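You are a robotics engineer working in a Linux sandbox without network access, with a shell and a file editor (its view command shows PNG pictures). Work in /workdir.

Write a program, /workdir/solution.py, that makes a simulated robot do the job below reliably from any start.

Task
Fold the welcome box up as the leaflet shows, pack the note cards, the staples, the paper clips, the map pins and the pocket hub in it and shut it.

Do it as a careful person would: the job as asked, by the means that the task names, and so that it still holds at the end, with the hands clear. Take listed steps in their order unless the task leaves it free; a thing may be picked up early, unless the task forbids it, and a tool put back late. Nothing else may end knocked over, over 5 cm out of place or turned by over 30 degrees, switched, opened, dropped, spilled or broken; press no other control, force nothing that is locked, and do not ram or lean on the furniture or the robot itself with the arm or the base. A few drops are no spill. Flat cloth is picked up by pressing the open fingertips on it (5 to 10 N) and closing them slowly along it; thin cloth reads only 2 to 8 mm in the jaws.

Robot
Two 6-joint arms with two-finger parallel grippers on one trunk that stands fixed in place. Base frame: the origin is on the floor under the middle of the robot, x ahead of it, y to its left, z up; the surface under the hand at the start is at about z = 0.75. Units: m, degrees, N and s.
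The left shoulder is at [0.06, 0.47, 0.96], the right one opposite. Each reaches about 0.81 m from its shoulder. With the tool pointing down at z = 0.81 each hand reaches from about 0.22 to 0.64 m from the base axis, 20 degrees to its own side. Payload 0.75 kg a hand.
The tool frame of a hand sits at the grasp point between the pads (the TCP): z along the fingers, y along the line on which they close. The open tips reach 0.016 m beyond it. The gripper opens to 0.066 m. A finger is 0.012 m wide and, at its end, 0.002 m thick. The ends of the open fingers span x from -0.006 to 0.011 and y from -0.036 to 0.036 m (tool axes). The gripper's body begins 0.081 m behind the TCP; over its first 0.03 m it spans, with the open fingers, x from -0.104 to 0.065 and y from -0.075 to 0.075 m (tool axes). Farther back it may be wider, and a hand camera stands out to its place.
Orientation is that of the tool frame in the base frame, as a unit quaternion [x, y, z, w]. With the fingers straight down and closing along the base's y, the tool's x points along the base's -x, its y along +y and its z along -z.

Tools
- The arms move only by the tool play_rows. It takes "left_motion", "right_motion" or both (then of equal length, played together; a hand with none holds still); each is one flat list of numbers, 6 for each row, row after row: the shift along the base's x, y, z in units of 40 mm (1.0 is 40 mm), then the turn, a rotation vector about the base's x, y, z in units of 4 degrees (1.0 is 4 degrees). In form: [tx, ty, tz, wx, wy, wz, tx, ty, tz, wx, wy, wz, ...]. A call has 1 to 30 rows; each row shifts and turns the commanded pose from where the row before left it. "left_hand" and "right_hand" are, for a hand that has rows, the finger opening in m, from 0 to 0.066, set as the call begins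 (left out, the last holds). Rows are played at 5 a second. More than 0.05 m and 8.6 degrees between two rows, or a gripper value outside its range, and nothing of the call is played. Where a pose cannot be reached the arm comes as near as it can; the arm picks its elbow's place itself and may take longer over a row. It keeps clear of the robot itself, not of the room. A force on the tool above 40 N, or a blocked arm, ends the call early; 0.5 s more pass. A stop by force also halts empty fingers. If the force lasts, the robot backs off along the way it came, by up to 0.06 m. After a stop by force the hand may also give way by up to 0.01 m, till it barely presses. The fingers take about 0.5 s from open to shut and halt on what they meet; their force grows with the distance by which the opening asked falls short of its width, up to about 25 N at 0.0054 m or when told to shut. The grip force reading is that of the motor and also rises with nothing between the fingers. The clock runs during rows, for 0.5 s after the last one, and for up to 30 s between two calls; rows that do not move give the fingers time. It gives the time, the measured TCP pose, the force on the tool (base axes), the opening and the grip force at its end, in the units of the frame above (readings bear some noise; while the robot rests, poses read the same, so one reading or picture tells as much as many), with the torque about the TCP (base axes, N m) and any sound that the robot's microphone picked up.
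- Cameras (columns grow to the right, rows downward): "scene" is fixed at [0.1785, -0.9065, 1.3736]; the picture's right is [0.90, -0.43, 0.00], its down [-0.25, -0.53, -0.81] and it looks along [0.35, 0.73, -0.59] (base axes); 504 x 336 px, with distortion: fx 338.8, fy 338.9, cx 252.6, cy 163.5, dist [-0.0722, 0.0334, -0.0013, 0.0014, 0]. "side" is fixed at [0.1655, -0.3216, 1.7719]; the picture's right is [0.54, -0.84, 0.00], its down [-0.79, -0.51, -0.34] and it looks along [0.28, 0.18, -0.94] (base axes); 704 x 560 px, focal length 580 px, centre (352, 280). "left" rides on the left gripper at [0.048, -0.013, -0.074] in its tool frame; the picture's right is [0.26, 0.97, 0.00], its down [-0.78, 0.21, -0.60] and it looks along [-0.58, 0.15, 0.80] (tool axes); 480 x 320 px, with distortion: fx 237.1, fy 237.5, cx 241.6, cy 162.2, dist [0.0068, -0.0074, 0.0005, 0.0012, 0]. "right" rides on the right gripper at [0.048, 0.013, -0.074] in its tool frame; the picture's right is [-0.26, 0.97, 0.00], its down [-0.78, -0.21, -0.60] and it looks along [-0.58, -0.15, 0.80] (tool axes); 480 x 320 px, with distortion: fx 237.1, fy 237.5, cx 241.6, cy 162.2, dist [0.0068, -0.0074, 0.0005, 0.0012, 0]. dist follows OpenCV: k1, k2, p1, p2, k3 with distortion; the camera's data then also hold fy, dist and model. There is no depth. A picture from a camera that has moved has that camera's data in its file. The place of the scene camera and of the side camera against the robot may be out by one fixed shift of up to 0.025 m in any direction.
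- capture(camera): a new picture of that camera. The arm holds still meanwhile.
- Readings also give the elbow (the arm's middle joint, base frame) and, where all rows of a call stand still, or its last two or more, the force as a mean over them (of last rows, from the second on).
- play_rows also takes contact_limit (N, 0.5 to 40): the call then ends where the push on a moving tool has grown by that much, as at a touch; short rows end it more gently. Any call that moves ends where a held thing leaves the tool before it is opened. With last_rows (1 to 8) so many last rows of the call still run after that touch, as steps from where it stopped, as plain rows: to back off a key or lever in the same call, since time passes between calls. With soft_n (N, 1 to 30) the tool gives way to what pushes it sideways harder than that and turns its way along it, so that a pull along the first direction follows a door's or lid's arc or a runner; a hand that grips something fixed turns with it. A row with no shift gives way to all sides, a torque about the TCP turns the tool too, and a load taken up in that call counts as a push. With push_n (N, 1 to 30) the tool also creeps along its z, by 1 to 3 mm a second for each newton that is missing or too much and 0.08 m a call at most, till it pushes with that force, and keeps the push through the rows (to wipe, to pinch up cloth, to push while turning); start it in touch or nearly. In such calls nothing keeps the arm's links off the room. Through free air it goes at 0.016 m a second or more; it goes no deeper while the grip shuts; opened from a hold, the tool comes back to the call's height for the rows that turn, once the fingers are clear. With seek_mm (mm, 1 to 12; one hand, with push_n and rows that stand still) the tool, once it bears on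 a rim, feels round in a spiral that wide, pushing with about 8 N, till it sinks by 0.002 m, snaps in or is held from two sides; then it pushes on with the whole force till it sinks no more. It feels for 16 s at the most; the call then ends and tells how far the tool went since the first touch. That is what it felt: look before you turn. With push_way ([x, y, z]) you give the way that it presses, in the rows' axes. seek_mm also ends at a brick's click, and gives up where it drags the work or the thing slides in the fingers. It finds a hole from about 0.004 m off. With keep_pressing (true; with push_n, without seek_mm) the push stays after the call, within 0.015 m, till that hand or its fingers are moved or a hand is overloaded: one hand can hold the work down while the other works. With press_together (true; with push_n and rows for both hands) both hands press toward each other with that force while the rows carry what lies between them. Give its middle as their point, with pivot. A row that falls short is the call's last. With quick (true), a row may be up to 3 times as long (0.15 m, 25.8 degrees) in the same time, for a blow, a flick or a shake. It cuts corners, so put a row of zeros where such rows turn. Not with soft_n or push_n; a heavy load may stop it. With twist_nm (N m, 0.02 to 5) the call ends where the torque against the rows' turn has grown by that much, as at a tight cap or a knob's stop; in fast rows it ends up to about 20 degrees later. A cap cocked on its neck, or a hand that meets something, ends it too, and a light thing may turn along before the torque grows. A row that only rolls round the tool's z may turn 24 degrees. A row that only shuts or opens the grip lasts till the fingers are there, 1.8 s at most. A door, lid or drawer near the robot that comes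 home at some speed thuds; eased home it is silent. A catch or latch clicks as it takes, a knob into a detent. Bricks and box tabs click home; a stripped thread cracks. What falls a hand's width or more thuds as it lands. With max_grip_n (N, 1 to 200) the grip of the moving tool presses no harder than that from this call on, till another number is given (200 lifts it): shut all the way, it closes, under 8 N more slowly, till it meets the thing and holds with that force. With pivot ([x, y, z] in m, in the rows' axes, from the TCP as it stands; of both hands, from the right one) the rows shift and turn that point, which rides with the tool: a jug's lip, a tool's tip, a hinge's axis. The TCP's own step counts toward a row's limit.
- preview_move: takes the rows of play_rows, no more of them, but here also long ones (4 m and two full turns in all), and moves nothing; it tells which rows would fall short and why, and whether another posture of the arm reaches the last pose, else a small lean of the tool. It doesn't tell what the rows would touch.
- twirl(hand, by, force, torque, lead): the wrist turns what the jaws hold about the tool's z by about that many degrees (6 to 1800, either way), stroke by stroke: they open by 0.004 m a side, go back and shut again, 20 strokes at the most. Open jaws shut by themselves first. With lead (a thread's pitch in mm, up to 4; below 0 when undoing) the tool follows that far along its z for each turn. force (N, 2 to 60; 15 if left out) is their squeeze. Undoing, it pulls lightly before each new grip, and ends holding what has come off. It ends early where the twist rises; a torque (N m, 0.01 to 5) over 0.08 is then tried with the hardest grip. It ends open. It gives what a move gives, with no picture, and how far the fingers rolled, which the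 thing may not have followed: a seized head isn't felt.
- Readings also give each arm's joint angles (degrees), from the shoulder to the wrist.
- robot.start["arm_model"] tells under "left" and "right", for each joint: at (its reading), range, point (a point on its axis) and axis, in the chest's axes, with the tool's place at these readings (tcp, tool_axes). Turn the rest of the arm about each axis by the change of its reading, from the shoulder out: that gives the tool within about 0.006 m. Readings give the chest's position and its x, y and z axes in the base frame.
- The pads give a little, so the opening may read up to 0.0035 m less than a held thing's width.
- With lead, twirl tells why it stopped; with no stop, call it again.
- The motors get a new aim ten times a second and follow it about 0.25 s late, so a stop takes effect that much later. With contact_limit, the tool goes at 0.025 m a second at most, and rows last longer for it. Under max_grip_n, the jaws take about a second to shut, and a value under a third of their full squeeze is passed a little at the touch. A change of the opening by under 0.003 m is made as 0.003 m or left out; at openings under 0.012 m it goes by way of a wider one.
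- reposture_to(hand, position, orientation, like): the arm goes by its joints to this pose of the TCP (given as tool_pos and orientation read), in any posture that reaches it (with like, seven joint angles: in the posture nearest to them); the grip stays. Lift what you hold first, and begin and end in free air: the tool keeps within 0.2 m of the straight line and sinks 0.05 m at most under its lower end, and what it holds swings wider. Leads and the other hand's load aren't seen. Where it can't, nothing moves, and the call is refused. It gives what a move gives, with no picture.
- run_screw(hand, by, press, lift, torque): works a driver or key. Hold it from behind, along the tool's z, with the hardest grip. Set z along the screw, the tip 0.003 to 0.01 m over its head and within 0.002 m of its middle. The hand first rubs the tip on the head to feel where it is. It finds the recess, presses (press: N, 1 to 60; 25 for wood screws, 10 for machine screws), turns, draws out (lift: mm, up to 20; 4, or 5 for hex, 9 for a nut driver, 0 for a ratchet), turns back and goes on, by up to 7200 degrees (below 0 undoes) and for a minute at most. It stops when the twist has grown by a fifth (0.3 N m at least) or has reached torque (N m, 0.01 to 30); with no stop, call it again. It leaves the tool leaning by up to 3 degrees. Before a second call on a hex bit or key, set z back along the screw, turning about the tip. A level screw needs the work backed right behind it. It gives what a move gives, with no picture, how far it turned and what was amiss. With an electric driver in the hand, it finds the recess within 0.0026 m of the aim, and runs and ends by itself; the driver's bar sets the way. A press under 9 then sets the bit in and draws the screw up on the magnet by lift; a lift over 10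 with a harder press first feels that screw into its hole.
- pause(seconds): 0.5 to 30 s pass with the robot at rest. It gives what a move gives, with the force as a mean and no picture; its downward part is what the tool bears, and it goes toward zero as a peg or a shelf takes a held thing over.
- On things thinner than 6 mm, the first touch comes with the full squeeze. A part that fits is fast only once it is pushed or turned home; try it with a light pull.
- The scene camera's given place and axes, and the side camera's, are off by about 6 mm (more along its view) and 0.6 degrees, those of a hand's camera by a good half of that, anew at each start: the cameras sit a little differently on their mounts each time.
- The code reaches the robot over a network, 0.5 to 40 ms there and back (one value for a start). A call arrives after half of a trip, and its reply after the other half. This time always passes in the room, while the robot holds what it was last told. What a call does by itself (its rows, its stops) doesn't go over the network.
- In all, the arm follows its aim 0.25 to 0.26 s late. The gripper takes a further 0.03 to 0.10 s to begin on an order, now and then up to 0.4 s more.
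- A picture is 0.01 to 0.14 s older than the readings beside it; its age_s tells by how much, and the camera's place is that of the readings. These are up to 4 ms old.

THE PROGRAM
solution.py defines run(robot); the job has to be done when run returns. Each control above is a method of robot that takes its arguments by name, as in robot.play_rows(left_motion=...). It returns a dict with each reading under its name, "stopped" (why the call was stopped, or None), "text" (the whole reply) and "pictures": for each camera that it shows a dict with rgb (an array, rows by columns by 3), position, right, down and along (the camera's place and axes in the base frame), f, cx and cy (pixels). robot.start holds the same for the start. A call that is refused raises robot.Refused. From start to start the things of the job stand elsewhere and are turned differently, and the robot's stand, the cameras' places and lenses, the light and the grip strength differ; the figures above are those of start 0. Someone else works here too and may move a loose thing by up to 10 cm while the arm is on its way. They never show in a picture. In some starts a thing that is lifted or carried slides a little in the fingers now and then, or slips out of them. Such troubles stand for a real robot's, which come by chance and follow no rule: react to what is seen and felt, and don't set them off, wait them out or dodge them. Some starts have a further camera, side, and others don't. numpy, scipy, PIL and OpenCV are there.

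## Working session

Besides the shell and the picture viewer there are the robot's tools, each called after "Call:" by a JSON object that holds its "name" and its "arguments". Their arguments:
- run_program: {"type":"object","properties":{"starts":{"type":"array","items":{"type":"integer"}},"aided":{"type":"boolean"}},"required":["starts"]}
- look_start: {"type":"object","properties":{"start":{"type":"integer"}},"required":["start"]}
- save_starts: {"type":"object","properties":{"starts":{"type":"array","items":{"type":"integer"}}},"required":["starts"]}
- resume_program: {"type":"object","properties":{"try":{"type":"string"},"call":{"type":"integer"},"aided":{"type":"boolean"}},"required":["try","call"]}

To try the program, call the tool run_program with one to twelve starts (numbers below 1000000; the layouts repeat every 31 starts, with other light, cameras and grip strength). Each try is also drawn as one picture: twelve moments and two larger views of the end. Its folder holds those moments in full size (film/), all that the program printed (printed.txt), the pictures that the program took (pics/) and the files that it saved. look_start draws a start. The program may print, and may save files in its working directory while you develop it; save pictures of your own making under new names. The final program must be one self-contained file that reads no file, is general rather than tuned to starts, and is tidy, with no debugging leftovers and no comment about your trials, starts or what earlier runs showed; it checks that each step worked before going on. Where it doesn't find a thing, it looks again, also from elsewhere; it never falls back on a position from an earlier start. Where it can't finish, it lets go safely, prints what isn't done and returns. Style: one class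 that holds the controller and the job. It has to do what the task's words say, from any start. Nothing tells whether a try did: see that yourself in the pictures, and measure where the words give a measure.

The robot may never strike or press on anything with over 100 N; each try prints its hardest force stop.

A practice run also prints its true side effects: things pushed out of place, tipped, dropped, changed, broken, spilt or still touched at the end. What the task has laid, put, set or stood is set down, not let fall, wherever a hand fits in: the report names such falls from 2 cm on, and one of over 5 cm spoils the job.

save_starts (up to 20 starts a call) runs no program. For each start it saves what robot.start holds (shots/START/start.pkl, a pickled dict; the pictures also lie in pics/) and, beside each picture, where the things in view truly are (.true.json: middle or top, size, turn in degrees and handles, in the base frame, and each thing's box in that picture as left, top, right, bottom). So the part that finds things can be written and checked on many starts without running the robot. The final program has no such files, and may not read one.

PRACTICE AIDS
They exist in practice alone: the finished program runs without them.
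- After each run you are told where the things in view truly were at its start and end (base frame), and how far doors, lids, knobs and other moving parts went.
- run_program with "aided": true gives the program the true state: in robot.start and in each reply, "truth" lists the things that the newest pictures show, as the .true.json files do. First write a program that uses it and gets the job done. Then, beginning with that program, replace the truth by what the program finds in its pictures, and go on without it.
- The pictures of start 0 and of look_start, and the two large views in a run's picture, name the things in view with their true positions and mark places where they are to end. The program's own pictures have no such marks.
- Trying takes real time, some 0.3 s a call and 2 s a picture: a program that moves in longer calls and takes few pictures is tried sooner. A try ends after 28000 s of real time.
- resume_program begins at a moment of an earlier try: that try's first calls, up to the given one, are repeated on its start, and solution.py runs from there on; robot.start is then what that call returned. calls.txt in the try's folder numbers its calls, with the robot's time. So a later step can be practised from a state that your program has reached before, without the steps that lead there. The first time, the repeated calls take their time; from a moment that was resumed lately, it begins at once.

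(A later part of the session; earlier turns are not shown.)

Call:
{"name": "run_program", "arguments": {"starts": [101,110,115,117,119,120,121,123,99,95,112,108], "aided": true}}

```text
start 101: the program ran to its end; ended at 2152 s after 986 calls; force stops 0; side effects: none; picture: runs/118_start101/film.png
truly, at the start (base frame, m): welcome box middle [0.523, -0.32, 0.751], turned 163.0 degrees; note cards middle [0.388, 0.188, 0.763], turned -4.0 degrees; welcome box inside top [0.522, -0.321, 0.753], turned 163.0 degrees; staples middle [0.35, 0.106, 0.762], turned 81.0 degrees; paper clips middle [0.416, 0.1, 0.764], turned 86.0 degrees; map pins middle [0.334, 0.01, 0.764], turned 79.0 degrees; pocket hub middle [0.402, 0.004, 0.762], turned 85.0 degrees; welcome box right side middle [0.403, -0.282, 0.751], turned to 0.0 degrees (shut 90.0, open 0.0); welcome box right back ear middle [0.371, -0.383, 0.751], turned to 0.0 degrees (shut 90.0, open 0.0); welcome box back wall middle [0.491, -0.421, 0.751], turned to -0.0 degrees (shut 90.0, open 0.0); welcome box right front ear middle [0.435, -0.18, 0.751], turned to -0.0 degrees (shut 90.0, open 0.0); welcome box front wall middle [0.554, -0.219, 0.751], turned to -0.0 degrees (shut 90.0, open 0.0); welcome box right lid wing middle [0.35, -0.485, 0.751], turned to 0.0 degrees (shut 90.0, open 0.0); welcome box wall top middle [0.562, -0.193, 0.751], turned to -0.0 degrees (shut 90.0, open 0.0); welcome box lid middle [0.461, -0.517, 0.751], turned to 0.0 degrees (shut 90.0, open 0.0); goods tray middle [0.376, 0.091, 0.754], turned -7.0 degrees
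truly, at the end (base frame, m): welcome box middle [0.312, -0.173, 0.751], turned 178.0 degrees; note cards middle [0.388, 0.188, 0.763], turned -4.0 degrees; welcome box inside top [0.312, -0.175, 0.753], turned 178.0 degrees; staples middle [0.257, -0.144, 0.761], turned -91.0 degrees; paper clips middle [0.37, -0.15, 0.763], turned 88.0 degrees; map pins middle [0.255, -0.211, 0.763], turned 87.0 degrees; pocket hub middle [0.402, 0.004, 0.762], turned 85.0 degrees; welcome box lid flap middle [0.303, -0.413, 0.894], turned to 54.7 degrees (shut 90.0, open 0.0); welcome box lid middle [0.305, -0.353, 0.828], turned to -0.2 degrees (shut 90.0, open 0.0); welcome box left lid wing middle [0.401, -0.348, 0.844], turned to 94.2 degrees (shut 90.0, open 0.0); welcome box right lid wing middle [0.21, -0.341, 0.844], turned to 94.9 degrees (shut 90.0, open 0.0); welcome box back wall middle [0.308, -0.273, 0.766], turned to 37.8 degrees (shut 90.0, open 0.0); welcome box left back ear middle [0.383, -0.253, 0.775], turned to 90.4 degrees (shut 90.0, open 0.0); welcome box right back ear middle [0.235, -0.248, 0.775], turned to 90.6 degrees (shut 90.0, open 0.0); welcome box left side middle [0.412, -0.176, 0.776], turned to 91.6 degrees (shut 90.0, open 0.0); welcome box right side middle [0.211, -0.169, 0.776], turned to 91.6 degrees (shut 90.0, open 0.0)
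truly, parts that move: welcome box right side turns from 90 (shut) to 0 (open) degrees: 0 at the start, 0 to 155.7 on the way, 91.6 at the end; welcome box right back ear turns from 90 (shut) to 0 (open) degrees: 0 at the start, -63.2 to 154.2 on the way, 90.6 at the end; welcome box back wall turns from 90 (shut) to 0 (open) degrees: -0 at the start, -1.4 to 86.5 on the way, 37.8 at the end; welcome box right front ear turns from 90 (shut) to 0 (open) degrees: -0 at the start, -63.2 to 146.8 on the way, 89.6 at the end; welcome box front wall turns from 90 (shut) to 0 (open) degrees: -0 at the start, -1.7 to 90.9 on the way, 89.4 at the end; welcome box right lid wing turns from 90 (shut) to 0 (open) degrees: 0 at the start, 0 to 159.7 on the way, 94.9 at the end; welcome box wall top turns from 90 (shut) to 0 (open) degrees: -0 at the start, -0.1 to 98.7 on the way, 94.2 at the end; welcome box lid turns from 90 (shut) to 0 (open) degrees: 0 at the start, -1.5 to 10.1 on the way, -0.2 at the end
Not done: packing the note cards, packing the pocket hub, shutting the lid; the note cards moved.

start 110: the program ran to its end; ended at 2040 s after 1026 calls; force stops 0; side effects: none; picture: runs/118_start110/film.png
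truly, at the start (base frame, m): welcome box middle [0.42, -0.274, 0.751], turned -8.0 degrees; note cards middle [0.579, 0.179, 0.763], turned -97.0 degrees; welcome box inside top [0.42, -0.272, 0.753], turned -8.0 degrees; staples middle [0.499, 0.221, 0.762], turned -12.0 degrees; paper clips middle [0.49, 0.156, 0.764], turned -7.0 degrees; map pins middle [0.404, 0.241, 0.764], turned -14.0 degrees; pocket hub middle [0.395, 0.174, 0.762], turned -8.0 degrees; goods tray middle [0.483, 0.196, 0.754], turned -100.0 degrees; welcome box left back ear middle [0.31, -0.152, 0.751], turned to 0.0 degrees (shut 90.0, open 0.0); welcome box left lid wing middle [0.334, -0.051, 0.751], turned to 0.0 degrees (shut 90.0, open 0.0); welcome box lid flap middle [0.462, 0.025, 0.751], turned to 0.0 degrees (shut 90.0, open 0.0); welcome box left side middle [0.295, -0.256, 0.751], turned to 0.0 degrees (shut 90.0, open 0.0); welcome box back wall middle [0.434, -0.169, 0.751], turned to -0.0 degrees (shut 90.0, open 0.0); welcome box lid middle [0.448, -0.07, 0.751], turned to 0.0 degrees (shut 90.0, open 0.0); welcome box left front ear middle [0.28, -0.363, 0.751], turned to -0.0 degrees (shut 90.0, open 0.0); welcome box front wall middle [0.405, -0.379, 0.751], turned to -0.0 degrees (shut 90.0, open 0.0)
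truly, at the end (base frame, m): welcome box middle [0.398, -0.007, 0.751], turned 174.0 degrees; note cards middle [0.397, -0.017, 0.762], turned -95.0 degrees; staples middle [0.342, 0.02, 0.761], turned -99.0 degrees; paper clips middle [0.455, 0.013, 0.763], turned -96.0 degrees; map pins middle [0.339, -0.038, 0.763], turned 83.0 degrees; pocket hub middle [0.451, -0.051, 0.761], turned 83.0 degrees; goods tray middle [0.483, 0.195, 0.754], turned -100.0 degrees; welcome box back wall middle [0.388, -0.089, 0.776], turned to 87.3 degrees (shut 90.0, open 0.0); welcome box right front ear middle [0.336, 0.079, 0.775], turned to 89.6 degrees (shut 90.0, open 0.0); welcome box wall top middle [0.407, 0.071, 0.799], turned to 90.8 degrees (shut 90.0, open 0.0); welcome box right back ear middle [0.316, -0.076, 0.775], turned to 89.6 degrees (shut 90.0, open 0.0); welcome box front wall middle [0.407, 0.075, 0.776], turned to 89.4 degrees (shut 90.0, open 0.0); welcome box left back ear middle [0.463, -0.093, 0.775], turned to 89.4 degrees (shut 90.0, open 0.0); welcome box inner wall middle [0.406, 0.067, 0.776], turned to 88.3 degrees (shut 90.0, open 0.0); welcome box lid flap middle [0.406, 0.063, 0.784], turned to 88.1 degrees (shut 90.0, open 0.0); welcome box left front ear middle [0.478, 0.063, 0.775], turned to 89.6 degrees (shut 90.0, open 0.0)
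truly, parts that move: welcome box left back ear turns from 90 (shut) to 0 (open) degrees: 0 at the start, -45.2 to 150.8 on the way, 89.4 at the end; welcome box left lid wing turns from 90 (shut) to 0 (open) degrees: 0 at the start, 0 to 159.8 on the way, 94.2 at the end; welcome box lid flap turns from 90 (shut) to 0 (open) degrees: 0 at the start, 0 to 116.7 on the way, 88.1 at the end; welcome box left side turns from 90 (shut) to 0 (open) degrees: 0 at the start, 0 to 150.8 on the way, 90.2 at the end; welcome box back wall turns from 90 (shut) to 0 (open) degrees: -0 at the start, -3.4 to 90.6 on the way, 87.3 at the end; welcome box lid turns from 90 (shut) to 0 (open) degrees: 0 at the start, -1.7 to 91.3 on the way, 91.3 at the end; welcome box left front ear turns from 90 (shut) to 0 (open) degrees: -0 at the start, -45.2 to 146.7 on the way, 89.6 at the end; welcome box front wall turns from 90 (shut) to 0 (open) degrees: -0 at the start, -0.3 to 90.8 on the way, 89.4 at the end

start 115: the program ran to its end; ended at 1987 s after 949 calls; force stops 0; side effects: none; picture: runs/118_start115/film.png
truly, at the start (base frame, m): welcome box middle [0.484, -0.189, 0.751], turned 180.0 degrees; note cards middle [0.609, 0.23, 0.763], turned -52.0 degrees; welcome box inside top [0.484, -0.19, 0.753], turned 180.0 degrees; staples middle [0.522, 0.203, 0.762], turned 33.0 degrees; paper clips middle [0.562, 0.15, 0.764], turned 38.0 degrees; map pins middle [0.441, 0.15, 0.764], turned 31.0 degrees; pocket hub middle [0.482, 0.096, 0.762], turned 37.0 degrees; goods tray middle [0.529, 0.173, 0.754], turned -55.0 degrees; welcome box right front ear middle [0.359, -0.08, 0.751], turned to -0.0 degrees (shut 90.0, open 0.0); welcome box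 right side middle [0.359, -0.188, 0.751], turned to 0.0 degrees (shut 90.0, open 0.0); welcome box front wall middle [0.485, -0.083, 0.751], turned to -0.0 degrees (shut 90.0, open 0.0); welcome box right back ear middle [0.358, -0.293, 0.751], turned to 0.0 degrees (shut 90.0, open 0.0); welcome box wall top middle [0.485, -0.055, 0.751], turned to -0.0 degrees (shut 90.0, open 0.0); welcome box inner wall middle [0.485, -0.028, 0.751], turned to -0.0 degrees (shut 90.0, open 0.0); welcome box back wall middle [0.484, -0.294, 0.751], turned to -0.0 degrees (shut 90.0, open 0.0); welcome box right lid wing middle [0.368, -0.397, 0.751], turned to 0.0 degrees (shut 90.0, open 0.0)
truly, at the end (base frame, m): welcome box middle [0.396, -0.078, 0.751], turned 179.0 degrees; note cards middle [0.397, -0.085, 0.762], turned -92.0 degrees; welcome box inside top [0.396, -0.08, 0.753], turned 179.0 degrees; staples middle [0.341, -0.049, 0.761], turned -92.0 degrees; paper clips middle [0.45, -0.053, 0.763], turned 89.0 degrees; map pins middle [0.343, -0.118, 0.763], turned -87.0 degrees; pocket hub middle [0.457, -0.119, 0.761], turned -91.0 degrees; welcome box right back ear middle [0.322, -0.155, 0.775], turned to 91.0 degrees (shut 90.0, open 0.0); welcome box back wall middle [0.395, -0.161, 0.776], turned to 87.5 degrees (shut 90.0, open 0.0); welcome box left back ear middle [0.47, -0.157, 0.775], turned to 90.6 degrees (shut 90.0, open 0.0); welcome box lid middle [0.396, -0.085, 0.799], turned to 93.0 degrees (shut 90.0, open 0.0); goods tray middle [0.531, 0.17, 0.754], turned -55.0 degrees; welcome box right lid wing middle [0.3, -0.081, 0.78], turned to 91.7 degrees (shut 90.0, open 0.0); welcome box right side middle [0.296, -0.077, 0.776], turned to 91.6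 degrees (shut 90.0, open 0.0); welcome box left lid wing middle [0.492, -0.083, 0.78], turned to 93.0 degrees (shut 90.0, open 0.0); welcome box left side middle [0.498, -0.079, 0.776], turned to 90.2 degrees (shut 90.0, open 0.0)
truly, parts that move: welcome box right front ear turns from 90 (shut) to 0 (open) degrees: -0 at the start, -27.8 to 147.4 on the way, 89.6 at the end; welcome box right side turns from 90 (shut) to 0 (open) degrees: 0 at the start, 0 to 148 on the way, 91.6 at the end; welcome box front wall turns from 90 (shut) to 0 (open) degrees: -0 at the start, -5.5 to 91.1 on the way, 89.4 at the end; welcome box right back ear turns from 90 (shut) to 0 (open) degrees: 0 at the start, -27.8 to 155.3 on the way, 91 at the end; welcome box wall top turns from 90 (shut) to 0 (open) degrees: -0 at the start, -0.1 to 98.4 on the way, 90.9 at the end; welcome box inner wall turns from 90 (shut) to 0 (open) degrees: -0 at the start, -1.1 to 109.9 on the way, 88.3 at the end; welcome box back wall turns from 90 (shut) to 0 (open) degrees: -0 at the start, -1 to 90.6 on the way, 87.5 at the end; welcome box right lid wing turns from 90 (shut) to 0 (open) degrees: 0 at the start, 0 to 158.6 on the way, 91.7 at the end

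start 117: the program ran to its end; ended at 1878 s after 921 calls; force stops 0; side effects: none; picture: runs/118_start117/film.png
truly, at the start (base frame, m): welcome box middle [0.368, -0.076, 0.751], turned -174.0 degrees; note cards middle [0.414, 0.18, 0.763], turned -162.0 degrees; welcome box inside top [0.369, -0.078, 0.753], turned -174.0 degrees; staples middle [0.42, 0.27, 0.762], turned -77.0 degrees; paper clips middle [0.357, 0.251, 0.764], turned -72.0 degrees; map pins middle [0.399, 0.365, 0.764], turned -79.0 degrees; pocket hub middle [0.334, 0.346, 0.762], turned -73.0 degrees; welcome box front wall middle [0.356, 0.029, 0.751], turned to -0.0 degrees (shut 90.0, open 0.0); welcome box wall top middle [0.353, 0.056, 0.751], turned to -0.0 degrees (shut 90.0, open 0.0); welcome box inner wall middle [0.35, 0.083, 0.751], turned to 0.0 degrees (shut 90.0, open 0.0); welcome box right front ear middle [0.231, 0.016, 0.751], turned to -0.0 degrees (shut 90.0, open 0.0); welcome box right side middle [0.243, -0.09, 0.751], turned to 0.0 degrees (shut 90.0, open 0.0); welcome box left front ear middle [0.481, 0.045, 0.751], turned to -0.0 degrees (shut 90.0, open 0.0); welcome box left side middle [0.493, -0.062, 0.751], turned to 0.0 degrees (shut 90.0, open 0.0); welcome box back wall middle [0.38, -0.181, 0.751], turned to -0.0 degrees (shut 90.0, open 0.0); goods tray middle [0.39, 0.274, 0.754], turned -165.0 degrees
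truly, at the end (base frame, m): welcome box middle [0.397, 0.027, 0.751], turned -177.0 degrees; note cards middle [0.395, 0.024, 0.762], turned -87.0 degrees; welcome box inside top [0.397, 0.025, 0.753], turned -177.0 degrees; staples middle [0.339, 0.046, 0.761], turned -87.0 degrees; paper clips middle [0.453, 0.056, 0.763], turned -85.0 degrees; map pins middle [0.344, -0.012, 0.763], turned -87.0 degrees; pocket hub middle [0.453, -0.011, 0.761], turned -87.0 degrees; goods tray middle [0.39, 0.274, 0.754], turned -165.0 degrees; welcome box wall top middle [0.393, 0.106, 0.799], turned to 93.6 degrees (shut 90.0, open 0.0); welcome box right front ear middle [0.321, 0.102, 0.775], turned to 89.6 degrees (shut 90.0, open 0.0); welcome box front wall middle [0.393, 0.109, 0.776], turned to 89.4 degrees (shut 90.0, open 0.0); welcome box inner wall middle [0.393, 0.102, 0.776], turned to 85.6 degrees (shut 90.0, open 0.0); welcome box lid flap middle [0.393, 0.097, 0.781], turned to 87.5 degrees (shut 90.0, open 0.0); welcome box left front ear middle [0.465, 0.109, 0.776], turned to 89.6 degrees (shut 90.0, open 0.0); welcome box right back ear middle [0.327, -0.054, 0.775], turned to 90.2 degrees (shut 90.0, open 0.0); welcome box back wall middle [0.401, -0.055, 0.776], turned to 87.4 degrees (shut 90.0, open 0.0)
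truly, parts that move: welcome box front wall turns from 90 (shut) to 0 (open) degrees: -0 at the start, -1.9 to 90.7 on the way, 89.4 at the end; welcome box wall top turns from 90 (shut) to 0 (open) degrees: -0 at the start, -0 to 98.7 on the way, 93.6 at the end; welcome box inner wall turns from 90 (shut) to 0 (open) degrees: 0 at the start, -1.1 to 109.4 on the way, 85.6 at the end; welcome box right front ear turns from 90 (shut) to 0 (open) degrees: -0 at the start, -51.5 to 146.8 on the way, 89.6 at the end; welcome box right side turns from 90 (shut) to 0 (open) degrees: 0 at the start, 0 to 152.6 on the way, 91.6 at the end; welcome box left front ear turns from 90 (shut) to 0 (open) degrees: -0 at the start, -65.8 to 147.2 on the way, 89.6 at the end; welcome box left side turns from 90 (shut) to 0 (open) degrees: 0 at the start, 0 to 156.6 on the way, 89.6 at the end; welcome box back wall turns from 90 (shut) to 0 (open) degrees: -0 at the start, -1.1 to 90.6 on the way, 87.4 at the end

start 119: the program ran to its end; ended at 2044 s after 985 calls; force stops 0; side effects: none; picture: runs/118_start119/film.png
truly, at the start (base frame, m): welcome box middle [0.417, -0.141, 0.751], turned 164.0 degrees; note cards middle [0.497, 0.24, 0.763], turned -95.0 degrees; welcome box inside top [0.416, -0.142, 0.753], turned 164.0 degrees; staples middle [0.416, 0.28, 0.762], turned -10.0 degrees; paper clips middle [0.408, 0.214, 0.764], turned -5.0 degrees; map pins middle [0.32, 0.298, 0.764], turned -12.0 degrees; pocket hub middle [0.313, 0.23, 0.762], turned -6.0 degrees; welcome box right front ear middle [0.325, -0.004, 0.751], turned to -0.0 degrees (shut 90.0, open 0.0); welcome box front wall middle [0.445, -0.039, 0.751], turned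 to -0.0 degrees (shut 90.0, open 0.0); welcome box right side middle [0.296, -0.107, 0.751], turned to 0.0 degrees (shut 90.0, open 0.0); welcome box wall top middle [0.453, -0.013, 0.751], turned to -0.0 degrees (shut 90.0, open 0.0); welcome box inner wall middle [0.46, 0.013, 0.751], turned to -0.0 degrees (shut 90.0, open 0.0); goods tray middle [0.4, 0.254, 0.754], turned -98.0 degrees; welcome box right back ear middle [0.268, -0.208, 0.751], turned to 0.0 degrees (shut 90.0, open 0.0); welcome box left front ear middle [0.567, -0.071, 0.751], turned to -0.0 degrees (shut 90.0, open 0.0); welcome box back wall middle [0.388, -0.243, 0.751], turned to -0.0 degrees (shut 90.0, open 0.0)
truly, at the end (base frame, m): welcome box middle [0.398, -0.003, 0.751], turned -174.0 degrees; note cards middle [0.395, -0.011, 0.762], turned -85.0 degrees; welcome box inside top [0.398, -0.005, 0.753], turned -174.0 degrees; staples middle [0.338, 0.013, 0.761], turned -86.0 degrees; paper clips middle [0.452, 0.032, 0.763], turned -81.0 degrees; map pins middle [0.346, -0.05, 0.763], turned 97.0 degrees; pocket hub middle [0.458, -0.035, 0.761], turned 96.0 degrees; goods tray middle [0.4, 0.253, 0.754], turned -98.0 degrees; welcome box right back ear middle [0.332, -0.089, 0.775], turned to 90.4 degrees (shut 90.0, open 0.0); welcome box wall top middle [0.39, 0.075, 0.8], turned to 90.2 degrees (shut 90.0, open 0.0); welcome box back wall middle [0.406, -0.086, 0.776], turned to 87.4 degrees (shut 90.0, open 0.0); welcome box front wall middle [0.389, 0.078, 0.776], turned to 89.4 degrees (shut 90.0, open 0.0); welcome box inner wall middle [0.39, 0.071, 0.776], turned to 88.9 degrees (shut 90.0, open 0.0); welcome box lid flap middle [0.391, 0.067, 0.782], turned to 87.6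 degrees (shut 90.0, open 0.0); welcome box left front ear middle [0.461, 0.082, 0.775], turned to 89.6 degrees (shut 90.0, open 0.0); welcome box left back ear middle [0.479, -0.073, 0.775], turned to 90.7 degrees (shut 90.0, open 0.0)
truly, parts that move: welcome box right front ear turns from 90 (shut) to 0 (open) degrees: -0 at the start, -63.2 to 146.5 on the way, 89.6 at the end; welcome box front wall turns from 90 (shut) to 0 (open) degrees: -0 at the start, -3.4 to 90.7 on the way, 89.4 at the end; welcome box right side turns from 90 (shut) to 0 (open) degrees: 0 at the start, 0 to 156.1 on the way, 91.5 at the end; welcome box wall top turns from 90 (shut) to 0 (open) degrees: -0 at the start, -0 to 98.7 on the way, 90.2 at the end; welcome box inner wall turns from 90 (shut) to 0 (open) degrees: -0 at the start, -1.3 to 108.8 on the way, 88.9 at the end; welcome box right back ear turns from 90 (shut) to 0 (open) degrees: 0 at the start, -63.2 to 153.4 on the way, 90.4 at the end; welcome box left front ear turns from 90 (shut) to 0 (open) degrees: -0 at the start, -65.2 to 145 on the way, 89.6 at the end; welcome box back wall turns from 90 (shut) to 0 (open) degrees: -0 at the start, -1.2 to 90.6 on the way, 87.4 at the end

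start 120: the program ran to its end; ended at 2119 s after 1043 calls; force stops 0; side effects: none; picture: runs/118_start120/film.png
truly, at the start (base frame, m): welcome box middle [0.397, -0.236, 0.751], turned -168.0 degrees; note cards middle [0.43, 0.074, 0.763], turned -171.0 degrees; welcome box inside top [0.397, -0.237, 0.753], turned -168.0 degrees; staples middle [0.449, 0.163, 0.762], turned -86.0 degrees; paper clips middle [0.384, 0.154, 0.764], turned -81.0 degrees; map pins middle [0.443, 0.26, 0.764], turned -88.0 degrees; pocket hub middle [0.376, 0.251, 0.762], turned -82.0 degrees; goods tray middle [0.42, 0.172, 0.754], turned -174.0 degrees; welcome box wall top middle [0.369, -0.106, 0.751], turned to -0.0 degrees (shut 90.0, open 0.0); welcome box inner wall middle [0.364, -0.079, 0.751], turned to 0.0 degrees (shut 90.0, open 0.0); welcome box front wall middle [0.375, -0.132, 0.751], turned to -0.0 degrees (shut 90.0, open 0.0); welcome box right front ear middle [0.252, -0.157, 0.751], turned to -0.0 degrees (shut 90.0, open 0.0); welcome box left front ear middle [0.497, -0.105, 0.751], turned to -0.0 degrees (shut 90.0, open 0.0); welcome box right side middle [0.274, -0.262, 0.751], turned to 0.0 degrees (shut 90.0, open 0.0); welcome box left side middle [0.52, -0.21, 0.751], turned to 0.0 degrees (shut 90.0, open 0.0); welcome box back wall middle [0.419, -0.339, 0.751], turned to -0.0 degrees (shut 90.0, open 0.0)
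truly, at the end (base frame, m): welcome box middle [0.348, -0.098, 0.751], turned -171.0 degrees; note cards middle [0.345, -0.103, 0.762], turned 97.0 degrees; welcome box inside top [0.349, -0.1, 0.753], turned -171.0 degrees; staples middle [0.289, -0.081, 0.761], turned -83.0 degrees; paper clips middle [0.397, -0.059, 0.763], turned -81.0 degrees; map pins middle [0.3, -0.143, 0.763], turned -81.0 degrees; pocket hub middle [0.408, -0.13, 0.761], turned -81.0 degrees; welcome box right back ear middle [0.287, -0.186, 0.775], turned to 90.4 degrees (shut 90.0, open 0.0); welcome box back wall middle [0.361, -0.18, 0.776], turned to 87.3 degrees (shut 90.0, open 0.0); welcome box left back ear middle [0.433, -0.164, 0.775], turned to 90.5 degrees (shut 90.0, open 0.0); goods tray middle [0.42, 0.172, 0.754], turned -174.0 degrees; welcome box lid middle [0.35, -0.105, 0.802], turned to 90.7 degrees (shut 90.0, open 0.0); welcome box right lid wing middle [0.255, -0.116, 0.784], turned to 95.8 degrees (shut 90.0, open 0.0); welcome box right side middle [0.249, -0.114, 0.776], turned to 91.5 degrees (shut 90.0, open 0.0); welcome box left lid wing middle [0.443, -0.087, 0.784], turned to 94.5 degrees (shut 90.0, open 0.0); welcome box left side middle [0.448, -0.083, 0.776], turned to 91.6 degrees (shut 90.0, open 0.0)
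truly, parts that move: welcome box wall top turns from 90 (shut) to 0 (open) degrees: -0 at the start, -0.1 to 98.5 on the way, 93.1 at the end; welcome box inner wall turns from 90 (shut) to 0 (open) degrees: 0 at the start, -1.1 to 110.2 on the way, 86 at the end; welcome box front wall turns from 90 (shut) to 0 (open) degrees: -0 at the start, -4 to 90.8 on the way, 89.4 at the end; welcome box right front ear turns from 90 (shut) to 0 (open) degrees: -0 at the start, -52.1 to 147.8 on the way, 89.6 at the end; welcome box left front ear turns from 90 (shut) to 0 (open) degrees: -0 at the start, -61.2 to 148.9 on the way, 89.6 at the end; welcome box right side turns from 90 (shut) to 0 (open) degrees: 0 at the start, 0 to 152.6 on the way, 91.5 at the end; welcome box left side turns from 90 (shut) to 0 (open) degrees: 0 at the start, -0.1 to 155.3 on the way, 91.6 at the end; welcome box back wall turns from 90 (shut) to 0 (open) degrees: -0 at the start, -1.1 to 90.6 on the way, 87.3 at the end

start 121: the program ran to its end; ended at 2165 s after 1070 calls; force stops 0; side effects: none; picture: runs/118_start121/film.png
truly, at the start (base frame, m): welcome box middle [0.367, -0.155, 0.751], turned -177.0 degrees; note cards middle [0.34, 0.145, 0.763], turned 82.0 degrees; welcome box inside top [0.367, -0.157, 0.753], turned -177.0 degrees; staples middle [0.419, 0.102, 0.762], turned 167.0 degrees; paper clips middle [0.429, 0.167, 0.764], turned 172.0 degrees; map pins middle [0.514, 0.08, 0.764], turned 165.0 degrees; pocket hub middle [0.524, 0.148, 0.762], turned 171.0 degrees; welcome box back wall middle [0.372, -0.261, 0.751], turned to -0.0 degrees (shut 90.0, open 0.0); welcome box left side middle [0.492, -0.15, 0.751], turned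 to 0.0 degrees (shut 90.0, open 0.0); welcome box front wall middle [0.362, -0.05, 0.751], turned to -0.0 degrees (shut 90.0, open 0.0); welcome box right side middle [0.241, -0.161, 0.751], turned to 0.0 degrees (shut 90.0, open 0.0); welcome box left back ear middle [0.497, -0.255, 0.751], turned to 0.0 degrees (shut 90.0, open 0.0); welcome box right back ear middle [0.246, -0.266, 0.751], turned to 0.0 degrees (shut 90.0, open 0.0); welcome box wall top middle [0.361, -0.022, 0.751], turned to -0.0 degrees (shut 90.0, open 0.0); goods tray middle [0.436, 0.127, 0.754], turned 79.0 degrees; welcome box inner wall middle [0.359, 0.004, 0.751], turned to -0.0 degrees (shut 90.0, open 0.0)
truly, at the end (base frame, m): welcome box middle [0.314, -0.07, 0.751], turned -177.0 degrees; note cards middle [0.31, -0.079, 0.762], turned 93.0 degrees; welcome box inside top [0.314, -0.071, 0.753], turned -177.0 degrees; staples middle [0.256, -0.049, 0.761], turned 92.0 degrees; paper clips middle [0.366, -0.034, 0.763], turned -86.0 degrees; map pins middle [0.261, -0.111, 0.763], turned 93.0 degrees; pocket hub middle [0.369, -0.104, 0.761], turned 92.0 degrees; welcome box back wall middle [0.318, -0.152, 0.776], turned to 87.4 degrees (shut 90.0, open 0.0); welcome box left back ear middle [0.392, -0.144, 0.775], turned to 90.6 degrees (shut 90.0, open 0.0); welcome box lid middle [0.314, -0.077, 0.8], turned to 92.1 degrees (shut 90.0, open 0.0); goods tray middle [0.436, 0.127, 0.754], turned 79.0 degrees; welcome box right lid wing middle [0.219, -0.078, 0.782], turned to 94.7 degrees (shut 90.0, open 0.0); welcome box left lid wing middle [0.41, -0.069, 0.782], turned to 91.6 degrees (shut 90.0, open 0.0); welcome box right side middle [0.213, -0.075, 0.776], turned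 to 91.6 degrees (shut 90.0, open 0.0); welcome box left side middle [0.415, -0.064, 0.776], turned to 91.6 degrees (shut 90.0, open 0.0)
truly, parts that move: welcome box back wall turns from 90 (shut) to 0 (open) degrees: -0 at the start, -0.9 to 90.6 on the way, 87.4 at the end; welcome box left side turns from 90 (shut) to 0 (open) degrees: 0 at the start, 0 to 154.4 on the way, 91.6 at the end; welcome box front wall turns from 90 (shut) to 0 (open) degrees: -0 at the start, -2.3 to 90.9 on the way, 89.4 at the end; welcome box right side turns from 90 (shut) to 0 (open) degrees: 0 at the start, 0 to 155.9 on the way, 91.6 at the end; welcome box left back ear turns from 90 (shut) to 0 (open) degrees: 0 at the start, -60.8 to 154.4 on the way, 90.6 at the end; welcome box right back ear turns from 90 (shut) to 0 (open) degrees: 0 at the start, -64.1 to 153.5 on the way, 90.2 at the end; welcome box wall top turns from 90 (shut) to 0 (open) degrees: -0 at the start, -0 to 98.9 on the way, 93.7 at the end; welcome box inner wall turns from 90 (shut) to 0 (open) degrees: -0 at the start, -0.9 to 110.1 on the way, 85.4 at the end

start 123: the program ran to its end; ended at 1919 s after 934 calls; force stops 0; side effects: none; picture: runs/118_start123/film.png
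truly, at the start (base frame, m): welcome box middle [0.332, -0.072, 0.751], turned 180.0 degrees; note cards middle [0.534, 0.36, 0.763], turned -50.0 degrees; welcome box inside top [0.332, -0.074, 0.753], turned 180.0 degrees; staples middle [0.448, 0.331, 0.762], turned 35.0 degrees; paper clips middle [0.49, 0.279, 0.764], turned 40.0 degrees; map pins middle [0.368, 0.275, 0.764], turned 33.0 degrees; pocket hub middle [0.411, 0.222, 0.762], turned 39.0 degrees; welcome box front wall middle [0.332, 0.034, 0.751], turned to -0.0 degrees (shut 90.0, open 0.0); welcome box wall top middle [0.332, 0.061, 0.751], turned to -0.0 degrees (shut 90.0, open 0.0); welcome box right front ear middle [0.206, 0.035, 0.751], turned to -0.0 degrees (shut 90.0, open 0.0); welcome box inner wall middle [0.332, 0.088, 0.751], turned to -0.0 degrees (shut 90.0, open 0.0); welcome box right side middle [0.206, -0.072, 0.751], turned to 0.0 degrees (shut 90.0, open 0.0); welcome box left front ear middle [0.458, 0.035, 0.751], turned to -0.0 degrees (shut 90.0, open 0.0); welcome box left side middle [0.458, -0.072, 0.751], turned to 0.0 degrees (shut 90.0, open 0.0); welcome box back wall middle [0.332, -0.178, 0.751], turned to -0.0 degrees (shut 90.0, open 0.0); welcome box right back ear middle [0.206, -0.177, 0.751], turned to 0.0 degrees (shut 90.0, open 0.0)
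truly, at the end (base frame, m): welcome box middle [0.426, 0.012, 0.751], turned -176.0 degrees; note cards middle [0.424, 0.002, 0.762], turned -86.0 degrees; welcome box inside top [0.426, 0.01, 0.753], turned -176.0 degrees; staples middle [0.369, 0.03, 0.761], turned -86.0 degrees; paper clips middle [0.476, 0.042, 0.763], turned 93.0 degrees; map pins middle [0.375, -0.032, 0.763], turned 97.0 degrees; pocket hub middle [0.484, -0.027, 0.761], turned 94.0 degrees; goods tray middle [0.455, 0.301, 0.754], turned -53.0 degrees; welcome box wall top middle [0.42, 0.09, 0.799], turned to 90.6 degrees (shut 90.0, open 0.0); welcome box right front ear middle [0.348, 0.085, 0.775], turned to 89.6 degrees (shut 90.0, open 0.0); welcome box front wall middle [0.42, 0.094, 0.776], turned to 89.4 degrees (shut 90.0, open 0.0); welcome box inner wall middle [0.42, 0.087, 0.776], turned to 88.6 degrees (shut 90.0, open 0.0); welcome box lid flap middle [0.42, 0.082, 0.781], turned to 87.4 degrees (shut 90.0, open 0.0); welcome box right back ear middle [0.358, -0.072, 0.775], turned to 90.1 degrees (shut 90.0, open 0.0); welcome box left front ear middle [0.491, 0.096, 0.775], turned to 89.6 degrees (shut 90.0, open 0.0); welcome box back wall middle [0.432, -0.07, 0.776], turned to 87.4 degrees (shut 90.0, open 0.0)
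truly, parts that move: welcome box front wall turns from 90 (shut) to 0 (open) degrees: -0 at the start, -1.3 to 90.7 on the way, 89.4 at the end; welcome box wall top turns from 90 (shut) to 0 (open) degrees: -0 at the start, -0.1 to 98.5 on the way, 90.6 at the end; welcome box right front ear turns from 90 (shut) to 0 (open) degrees: -0 at the start, -30.2 to 147.3 on the way, 89.6 at the end; welcome box inner wall turns from 90 (shut) to 0 (open) degrees: -0 at the start, -1.1 to 110.4 on the way, 88.6 at the end; welcome box right side turns from 90 (shut) to 0 (open) degrees: 0 at the start, 0 to 148.8 on the way, 91.4 at the end; welcome box left front ear turns from 90 (shut) to 0 (open) degrees: -0 at the start, -62.7 to 147.3 on the way, 89.6 at the end; welcome box left side turns from 90 (shut) to 0 (open) degrees: 0 at the start, 0 to 155 on the way, 91.5 at the end; welcome box back wall turns from 90 (shut) to 0 (open) degrees: -0 at the start, -1.3 to 90.6 on the way, 87.4 at the end

start 99: the program ran to its end; ended at 1905 s after 925 calls; force stops 0; side effects: none; picture: runs/118_start99/film.png
truly, at the start (base frame, m): welcome box middle [0.338, -0.095, 0.751], turned -176.0 degrees; note cards middle [0.398, 0.166, 0.763], turned 179.0 degrees; welcome box inside top [0.338, -0.097, 0.753], turned -176.0 degrees; staples middle [0.432, 0.25, 0.762], turned -96.0 degrees; paper clips middle [0.366, 0.253, 0.764], turned -91.0 degrees; map pins middle [0.443, 0.346, 0.764], turned -98.0 degrees; pocket hub middle [0.376, 0.349, 0.762], turned -92.0 degrees; welcome box front wall middle [0.331, 0.01, 0.751], turned to -0.0 degrees (shut 90.0, open 0.0); welcome box wall top middle [0.329, 0.037, 0.751], turned to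 -0.0 degrees (shut 90.0, open 0.0); welcome box inner wall middle [0.327, 0.064, 0.751], turned to -0.0 degrees (shut 90.0, open 0.0); welcome box left side middle [0.464, -0.087, 0.751], turned to 0.0 degrees (shut 90.0, open 0.0); welcome box left front ear middle [0.456, 0.021, 0.751], turned to -0.0 degrees (shut 90.0, open 0.0); welcome box right side middle [0.213, -0.104, 0.751], turned to 0.0 degrees (shut 90.0, open 0.0); welcome box right front ear middle [0.206, 0.003, 0.751], turned to -0.0 degrees (shut 90.0, open 0.0); welcome box back wall middle [0.346, -0.201, 0.751], turned to -0.0 degrees (shut 90.0, open 0.0); welcome box left back ear middle [0.471, -0.192, 0.751], turned to 0.0 degrees (shut 90.0, open 0.0)
truly, at the end (base frame, m): welcome box middle [0.413, 0.005, 0.751], turned -179.0 degrees; note cards middle [0.41, 0.002, 0.762], turned -88.0 degrees; welcome box inside top [0.413, 0.004, 0.753], turned -179.0 degrees; staples middle [0.356, 0.026, 0.761], turned -91.0 degrees; paper clips middle [0.468, 0.033, 0.763], turned -88.0 degrees; map pins middle [0.359, -0.038, 0.763], turned -89.0 degrees; pocket hub middle [0.47, -0.03, 0.761], turned -86.0 degrees; goods tray middle [0.405, 0.264, 0.754], turned 176.0 degrees; welcome box wall top middle [0.411, 0.084, 0.799], turned to 93.6 degrees (shut 90.0, open 0.0); welcome box right front ear middle [0.339, 0.082, 0.775], turned to 89.6 degrees (shut 90.0, open 0.0); welcome box front wall middle [0.411, 0.087, 0.776], turned to 89.4 degrees (shut 90.0, open 0.0); welcome box right back ear middle [0.34, -0.074, 0.775], turned to 90.8 degrees (shut 90.0, open 0.0); welcome box inner wall middle [0.411, 0.08, 0.776], turned to 85.6 degrees (shut 90.0, open 0.0); welcome box lid flap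 middle [0.411, 0.076, 0.783], turned to 88.1 degrees (shut 90.0, open 0.0); welcome box back wall middle [0.414, -0.077, 0.776], turned to 87.3 degrees (shut 90.0, open 0.0); welcome box left back ear middle [0.488, -0.071, 0.775], turned to 90.3 degrees (shut 90.0, open 0.0)
truly, parts that move: welcome box front wall turns from 90 (shut) to 0 (open) degrees: -0 at the start, -3.3 to 90.8 on the way, 89.4 at the end; welcome box wall top turns from 90 (shut) to 0 (open) degrees: -0 at the start, -0 to 98.7 on the way, 93.6 at the end; welcome box inner wall turns from 90 (shut) to 0 (open) degrees: -0 at the start, -0.5 to 109.8 on the way, 85.6 at the end; welcome box left side turns from 90 (shut) to 0 (open) degrees: 0 at the start, -0.1 to 154.9 on the way, 90.5 at the end; welcome box left front ear turns from 90 (shut) to 0 (open) degrees: -0 at the start, -62.9 to 145.7 on the way, 89.6 at the end; welcome box right side turns from 90 (shut) to 0 (open) degrees: 0 at the start, 0 to 157.1 on the way, 91.6 at the end; welcome box right front ear turns from 90 (shut) to 0 (open) degrees: -0 at the start, -63.7 to 147.2 on the way, 89.6 at the end; welcome box back wall turns from 90 (shut) to 0 (open) degrees: -0 at the start, -0.9 to 90.6 on the way, 87.3 at the end

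start 95: the program ran to its end; ended at 1984 s after 948 calls; force stops 0; side effects: none; picture: runs/118_start95/film.png
truly, at the start (base frame, m): welcome box middle [0.461, -0.253, 0.751], turned 168.0 degrees; note cards middle [0.412, 0.079, 0.763], turned 119.0 degrees; welcome box inside top [0.461, -0.254, 0.753], turned 168.0 degrees; staples middle [0.502, 0.091, 0.762], turned -156.0 degrees; paper clips middle [0.472, 0.15, 0.764], turned -151.0 degrees; map pins middle [0.591, 0.129, 0.764], turned -158.0 degrees; pocket hub middle [0.56, 0.19, 0.762], turned -152.0 degrees; welcome box right front ear middle [0.361, -0.121, 0.751], turned to -0.0 degrees (shut 90.0, open 0.0); welcome box right side middle [0.338, -0.226, 0.751], turned to 0.0 degrees (shut 90.0, open 0.0); goods tray middle [0.501, 0.121, 0.754], turned 116.0 degrees; welcome box front wall middle [0.484, -0.149, 0.751], turned to -0.0 degrees (shut 90.0, open 0.0); welcome box wall top middle [0.489, -0.122, 0.751], turned to -0.0 degrees (shut 90.0, open 0.0); welcome box inner wall middle [0.495, -0.096, 0.751], turned to -0.0 degrees (shut 90.0, open 0.0); welcome box right back ear middle [0.316, -0.328, 0.751], turned to 0.0 degrees (shut 90.0, open 0.0); welcome box back wall middle [0.438, -0.356, 0.751], turned to -0.0 degrees (shut 90.0, open 0.0)
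truly, at the end (base frame, m): welcome box middle [0.336, -0.11, 0.751], turned -178.0 degrees; note cards middle [0.334, -0.122, 0.762], turned 92.0 degrees; welcome box inside top [0.337, -0.112, 0.753], turned -178.0 degrees; staples middle [0.28, -0.087, 0.761], turned 90.0 degrees; paper clips middle [0.392, -0.087, 0.763], turned -86.0 degrees; map pins middle [0.282, -0.153, 0.763], turned 90.0 degrees; pocket hub middle [0.392, -0.152, 0.761], turned 90.0 degrees; welcome box back wall middle [0.339, -0.193, 0.776], turned to 87.4 degrees (shut 90.0, open 0.0); welcome box right back ear middle [0.265, -0.19, 0.775], turned to 89.8 degrees (shut 90.0, open 0.0); welcome box left back ear middle [0.413, -0.186, 0.775], turned to 90.0 degrees (shut 90.0, open 0.0); welcome box lid middle [0.337, -0.117, 0.799], turned to 92.9 degrees (shut 90.0, open 0.0); welcome box right lid wing middle [0.241, -0.117, 0.781], turned to 93.1 degrees (shut 90.0, open 0.0); welcome box left lid wing middle [0.433, -0.111, 0.781], turned to 92.6 degrees (shut 90.0, open 0.0); welcome box right side middle [0.236, -0.113, 0.776], turned to 91.5 degrees (shut 90.0, open 0.0); welcome box left side middle [0.437, -0.107, 0.776], turned to 91.6 degrees (shut 90.0, open 0.0); goods tray middle [0.5, 0.124, 0.754], turned 114.0 degrees
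truly, parts that move: welcome box right front ear turns from 90 (shut) to 0 (open) degrees: -0 at the start, -67.1 to 146.8 on the way, 89.6 at the end; welcome box right side turns from 90 (shut) to 0 (open) degrees: 0 at the start, 0 to 156.6 on the way, 91.5 at the end; welcome box front wall turns from 90 (shut) to 0 (open) degrees: -0 at the start, -2.4 to 90.9 on the way, 89.4 at the end; welcome box wall top turns from 90 (shut) to 0 (open) degrees: -0 at the start, -0.2 to 98.5 on the way, 90.7 at the end; welcome box inner wall turns from 90 (shut) to 0 (open) degrees: -0 at the start, -0.9 to 110.2 on the way, 88.4 at the end; welcome box right back ear turns from 90 (shut) to 0 (open) degrees: 0 at the start, -67 to 152.6 on the way, 89.8 at the end; welcome box back wall turns from 90 (shut) to 0 (open) degrees: -0 at the start, -1.2 to 90.6 on the way, 87.4 at the end; welcome box right lid wing turns from 90 (shut) to 0 (open) degrees: 0 at the start, 0 to 159 on the way, 93.1 at the end

start 112: the program ran to its end; ended at 2027 s after 974 calls; force stops 0; side effects: none; picture: runs/118_start112/film.png
truly, at the start (base frame, m): welcome box middle [0.393, -0.211, 0.751], turned -173.0 degrees; note cards middle [0.71, 0.206, 0.763], turned -55.0 degrees; welcome box inside top [0.393, -0.212, 0.753], turned -173.0 degrees; staples middle [0.622, 0.185, 0.762], turned 30.0 degrees; paper clips middle [0.658, 0.13, 0.764], turned 35.0 degrees; map pins middle [0.537, 0.138, 0.764], turned 28.0 degrees; pocket hub middle [0.574, 0.081, 0.762], turned 34.0 degrees; welcome box front wall middle [0.381, -0.105, 0.751], turned to -0.0 degrees (shut 90.0, open 0.0); welcome box wall top middle [0.377, -0.078, 0.751], turned to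 -0.0 degrees (shut 90.0, open 0.0); welcome box right front ear middle [0.256, -0.118, 0.751], turned to -0.0 degrees (shut 90.0, open 0.0); welcome box inner wall middle [0.374, -0.052, 0.751], turned to -0.0 degrees (shut 90.0, open 0.0); welcome box right side middle [0.268, -0.225, 0.751], turned to 0.0 degrees (shut 90.0, open 0.0); welcome box left front ear middle [0.505, -0.089, 0.751], turned to -0.0 degrees (shut 90.0, open 0.0); welcome box left side middle [0.518, -0.196, 0.751], turned to 0.0 degrees (shut 90.0, open 0.0); welcome box back wall middle [0.405, -0.316, 0.751], turned to -0.0 degrees (shut 90.0, open 0.0); welcome box right back ear middle [0.28, -0.33, 0.751], turned to 0.0 degrees (shut 90.0, open 0.0)
truly, at the end (base frame, m): welcome box middle [0.327, 0.077, 0.751], turned -176.0 degrees; note cards middle [0.329, 0.067, 0.762], turned -86.0 degrees; welcome box inside top [0.327, 0.075, 0.753], turned -176.0 degrees; staples middle [0.269, 0.096, 0.761], turned -86.0 degrees; paper clips middle [0.378, 0.109, 0.763], turned -86.0 degrees; map pins middle [0.276, 0.032, 0.763], turned -87.0 degrees; pocket hub middle [0.388, 0.046, 0.761], turned 94.0 degrees; welcome box wall top middle [0.321, 0.155, 0.799], turned to 90.9 degrees (shut 90.0, open 0.0); welcome box front wall middle [0.321, 0.158, 0.776], turned to 89.4 degrees (shut 90.0, open 0.0); welcome box left front ear middle [0.393, 0.16, 0.775], turned to 89.6 degrees (shut 90.0, open 0.0); welcome box inner wall middle [0.322, 0.151, 0.776], turned to 88.3 degrees (shut 90.0, open 0.0); welcome box lid flap middle [0.322, 0.147, 0.779], turned to 86.8 degrees (shut 90.0, open 0.0); welcome box right front ear middle [0.25, 0.15, 0.775], turned to 89.6 degrees (shut 90.0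, open 0.0); box leaflet middle [0.687, -0.36, 0.883], turned -96.0 degrees; welcome box lid middle [0.327, 0.07, 0.799], turned to 92.9 degrees (shut 90.0, open 0.0); welcome box left side middle [0.427, 0.084, 0.776], turned to 91.6 degrees (shut 90.0, open 0.0)
truly, parts that move: welcome box front wall turns from 90 (shut) to 0 (open) degrees: -0 at the start, -3.2 to 90.8 on the way, 89.4 at the end; welcome box wall top turns from 90 (shut) to 0 (open) degrees: -0 at the start, -0.1 to 98.6 on the way, 90.9 at the end; welcome box right front ear turns from 90 (shut) to 0 (open) degrees: -0 at the start, -71.6 to 147.4 on the way, 89.6 at the end; welcome box inner wall turns from 90 (shut) to 0 (open) degrees: -0 at the start, -0.3 to 108.5 on the way, 88.3 at the end; welcome box right side turns from 90 (shut) to 0 (open) degrees: 0 at the start, 0 to 158.4 on the way, 91.6 at the end; welcome box left front ear turns from 90 (shut) to 0 (open) degrees: -0 at the start, -59.5 to 146.4 on the way, 89.6 at the end; welcome box left side turns from 90 (shut) to 0 (open) degrees: 0 at the start, 0 to 154.9 on the way, 91.6 at the end; welcome box back wall turns from 90 (shut) to 0 (open) degrees: -0 at the start, -2.3 to 90.6 on the way, 87.4 at the end

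start 108: the program ran to its end; ended at 2036 s after 1015 calls; force stops 0; side effects: none; picture: runs/118_start108/film.png
truly, at the start (base frame, m): welcome box middle [0.349, -0.087, 0.751], turned -179.0 degrees; note cards middle [0.477, 0.352, 0.763], turned -9.0 degrees; welcome box inside top [0.349, -0.089, 0.753], turned -179.0 degrees; staples middle [0.431, 0.274, 0.762], turned 76.0 degrees; paper clips middle [0.496, 0.262, 0.764], turned 81.0 degrees; map pins middle [0.407, 0.18, 0.764], turned 74.0 degrees; pocket hub middle [0.473, 0.167, 0.762], turned 80.0 degrees; goods tray middle [0.456, 0.256, 0.754], turned -12.0 degrees; welcome box right side middle [0.223, -0.09, 0.751], turned to 0.0 degrees (shut 90.0, open 0.0); welcome box right front ear middle [0.221, 0.018, 0.751], turned to -0.0 degrees (shut 90.0, open 0.0); welcome box front wall middle [0.347, 0.019, 0.751], turned to -0.0 degrees (shut 90.0, open 0.0); welcome box wall top middle [0.346, 0.046, 0.751], turned to -0.0 degrees (shut 90.0, open 0.0); welcome box inner wall middle [0.345, 0.073, 0.751], turned to -0.0 degrees (shut 90.0, open 0.0); welcome box right back ear middle [0.226, -0.195, 0.751], turned to 0.0 degrees (shut 90.0, open 0.0); welcome box back wall middle [0.351, -0.193, 0.751], turned to -0.0 degrees (shut 90.0, open 0.0); welcome box left side middle [0.474, -0.084, 0.751], turned to 0.0 degrees (shut 90.0, open 0.0)
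truly, at the end (base frame, m): welcome box middle [0.366, -0.003, 0.751], turned -172.0 degrees; note cards middle [0.366, -0.013, 0.762], turned -83.0 degrees; welcome box inside top [0.366, -0.005, 0.753], turned -172.0 degrees; staples middle [0.308, 0.013, 0.761], turned 97.0 degrees; paper clips middle [0.416, 0.032, 0.763], turned 98.0 degrees; map pins middle [0.316, -0.05, 0.763], turned 98.0 degrees; pocket hub middle [0.425, -0.03, 0.761], turned 98.0 degrees; goods tray middle [0.466, 0.274, 0.754], turned -13.0 degrees; welcome box wall top middle [0.356, 0.075, 0.799], turned to 93.7 degrees (shut 90.0, open 0.0); welcome box right back ear middle [0.303, -0.09, 0.775], turned to 90.8 degrees (shut 90.0, open 0.0); welcome box back wall middle [0.377, -0.085, 0.776], turned to 87.5 degrees (shut 90.0, open 0.0); welcome box front wall middle [0.355, 0.078, 0.776], turned to 89.4 degrees (shut 90.0, open 0.0); welcome box inner wall middle [0.356, 0.071, 0.775], turned to 85.5 degrees (shut 90.0, open 0.0); welcome box left front ear middle [0.427, 0.084, 0.775], turned to 89.6 degrees (shut 90.0, open 0.0); welcome box lid flap middle [0.357, 0.067, 0.779], turned to 86.7 degrees (shut 90.0, open 0.0); welcome box right front ear middle [0.285, 0.065, 0.775], turned to 89.6 degrees (shut 90.0, open 0.0)
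truly, parts that move: welcome box right side turns from 90 (shut) to 0 (open) degrees: 0 at the start, -0.1 to 149.8 on the way, 91.6 at the end; welcome box right front ear turns from 90 (shut) to 0 (open) degrees: -0 at the start, -42.4 to 147.2 on the way, 89.6 at the end; welcome box front wall turns from 90 (shut) to 0 (open) degrees: -0 at the start, -2.2 to 90.7 on the way, 89.4 at the end; welcome box wall top turns from 90 (shut) to 0 (open) degrees: -0 at the start, -0.1 to 98.4 on the way, 93.7 at the end; welcome box inner wall turns from 90 (shut) to 0 (open) degrees: -0 at the start, -0.6 to 110.3 on the way, 85.5 at the end; welcome box right back ear turns from 90 (shut) to 0 (open) degrees: 0 at the start, -42.3 to 154.2 on the way, 90.8 at the end; welcome box back wall turns from 90 (shut) to 0 (open) degrees: -0 at the start, -1 to 90.6 on the way, 87.5 at the end; welcome box left side turns from 90 (shut) to 0 (open) degrees: 0 at the start, -0.1 to 150.4 on the way, 90.3 at the end
```

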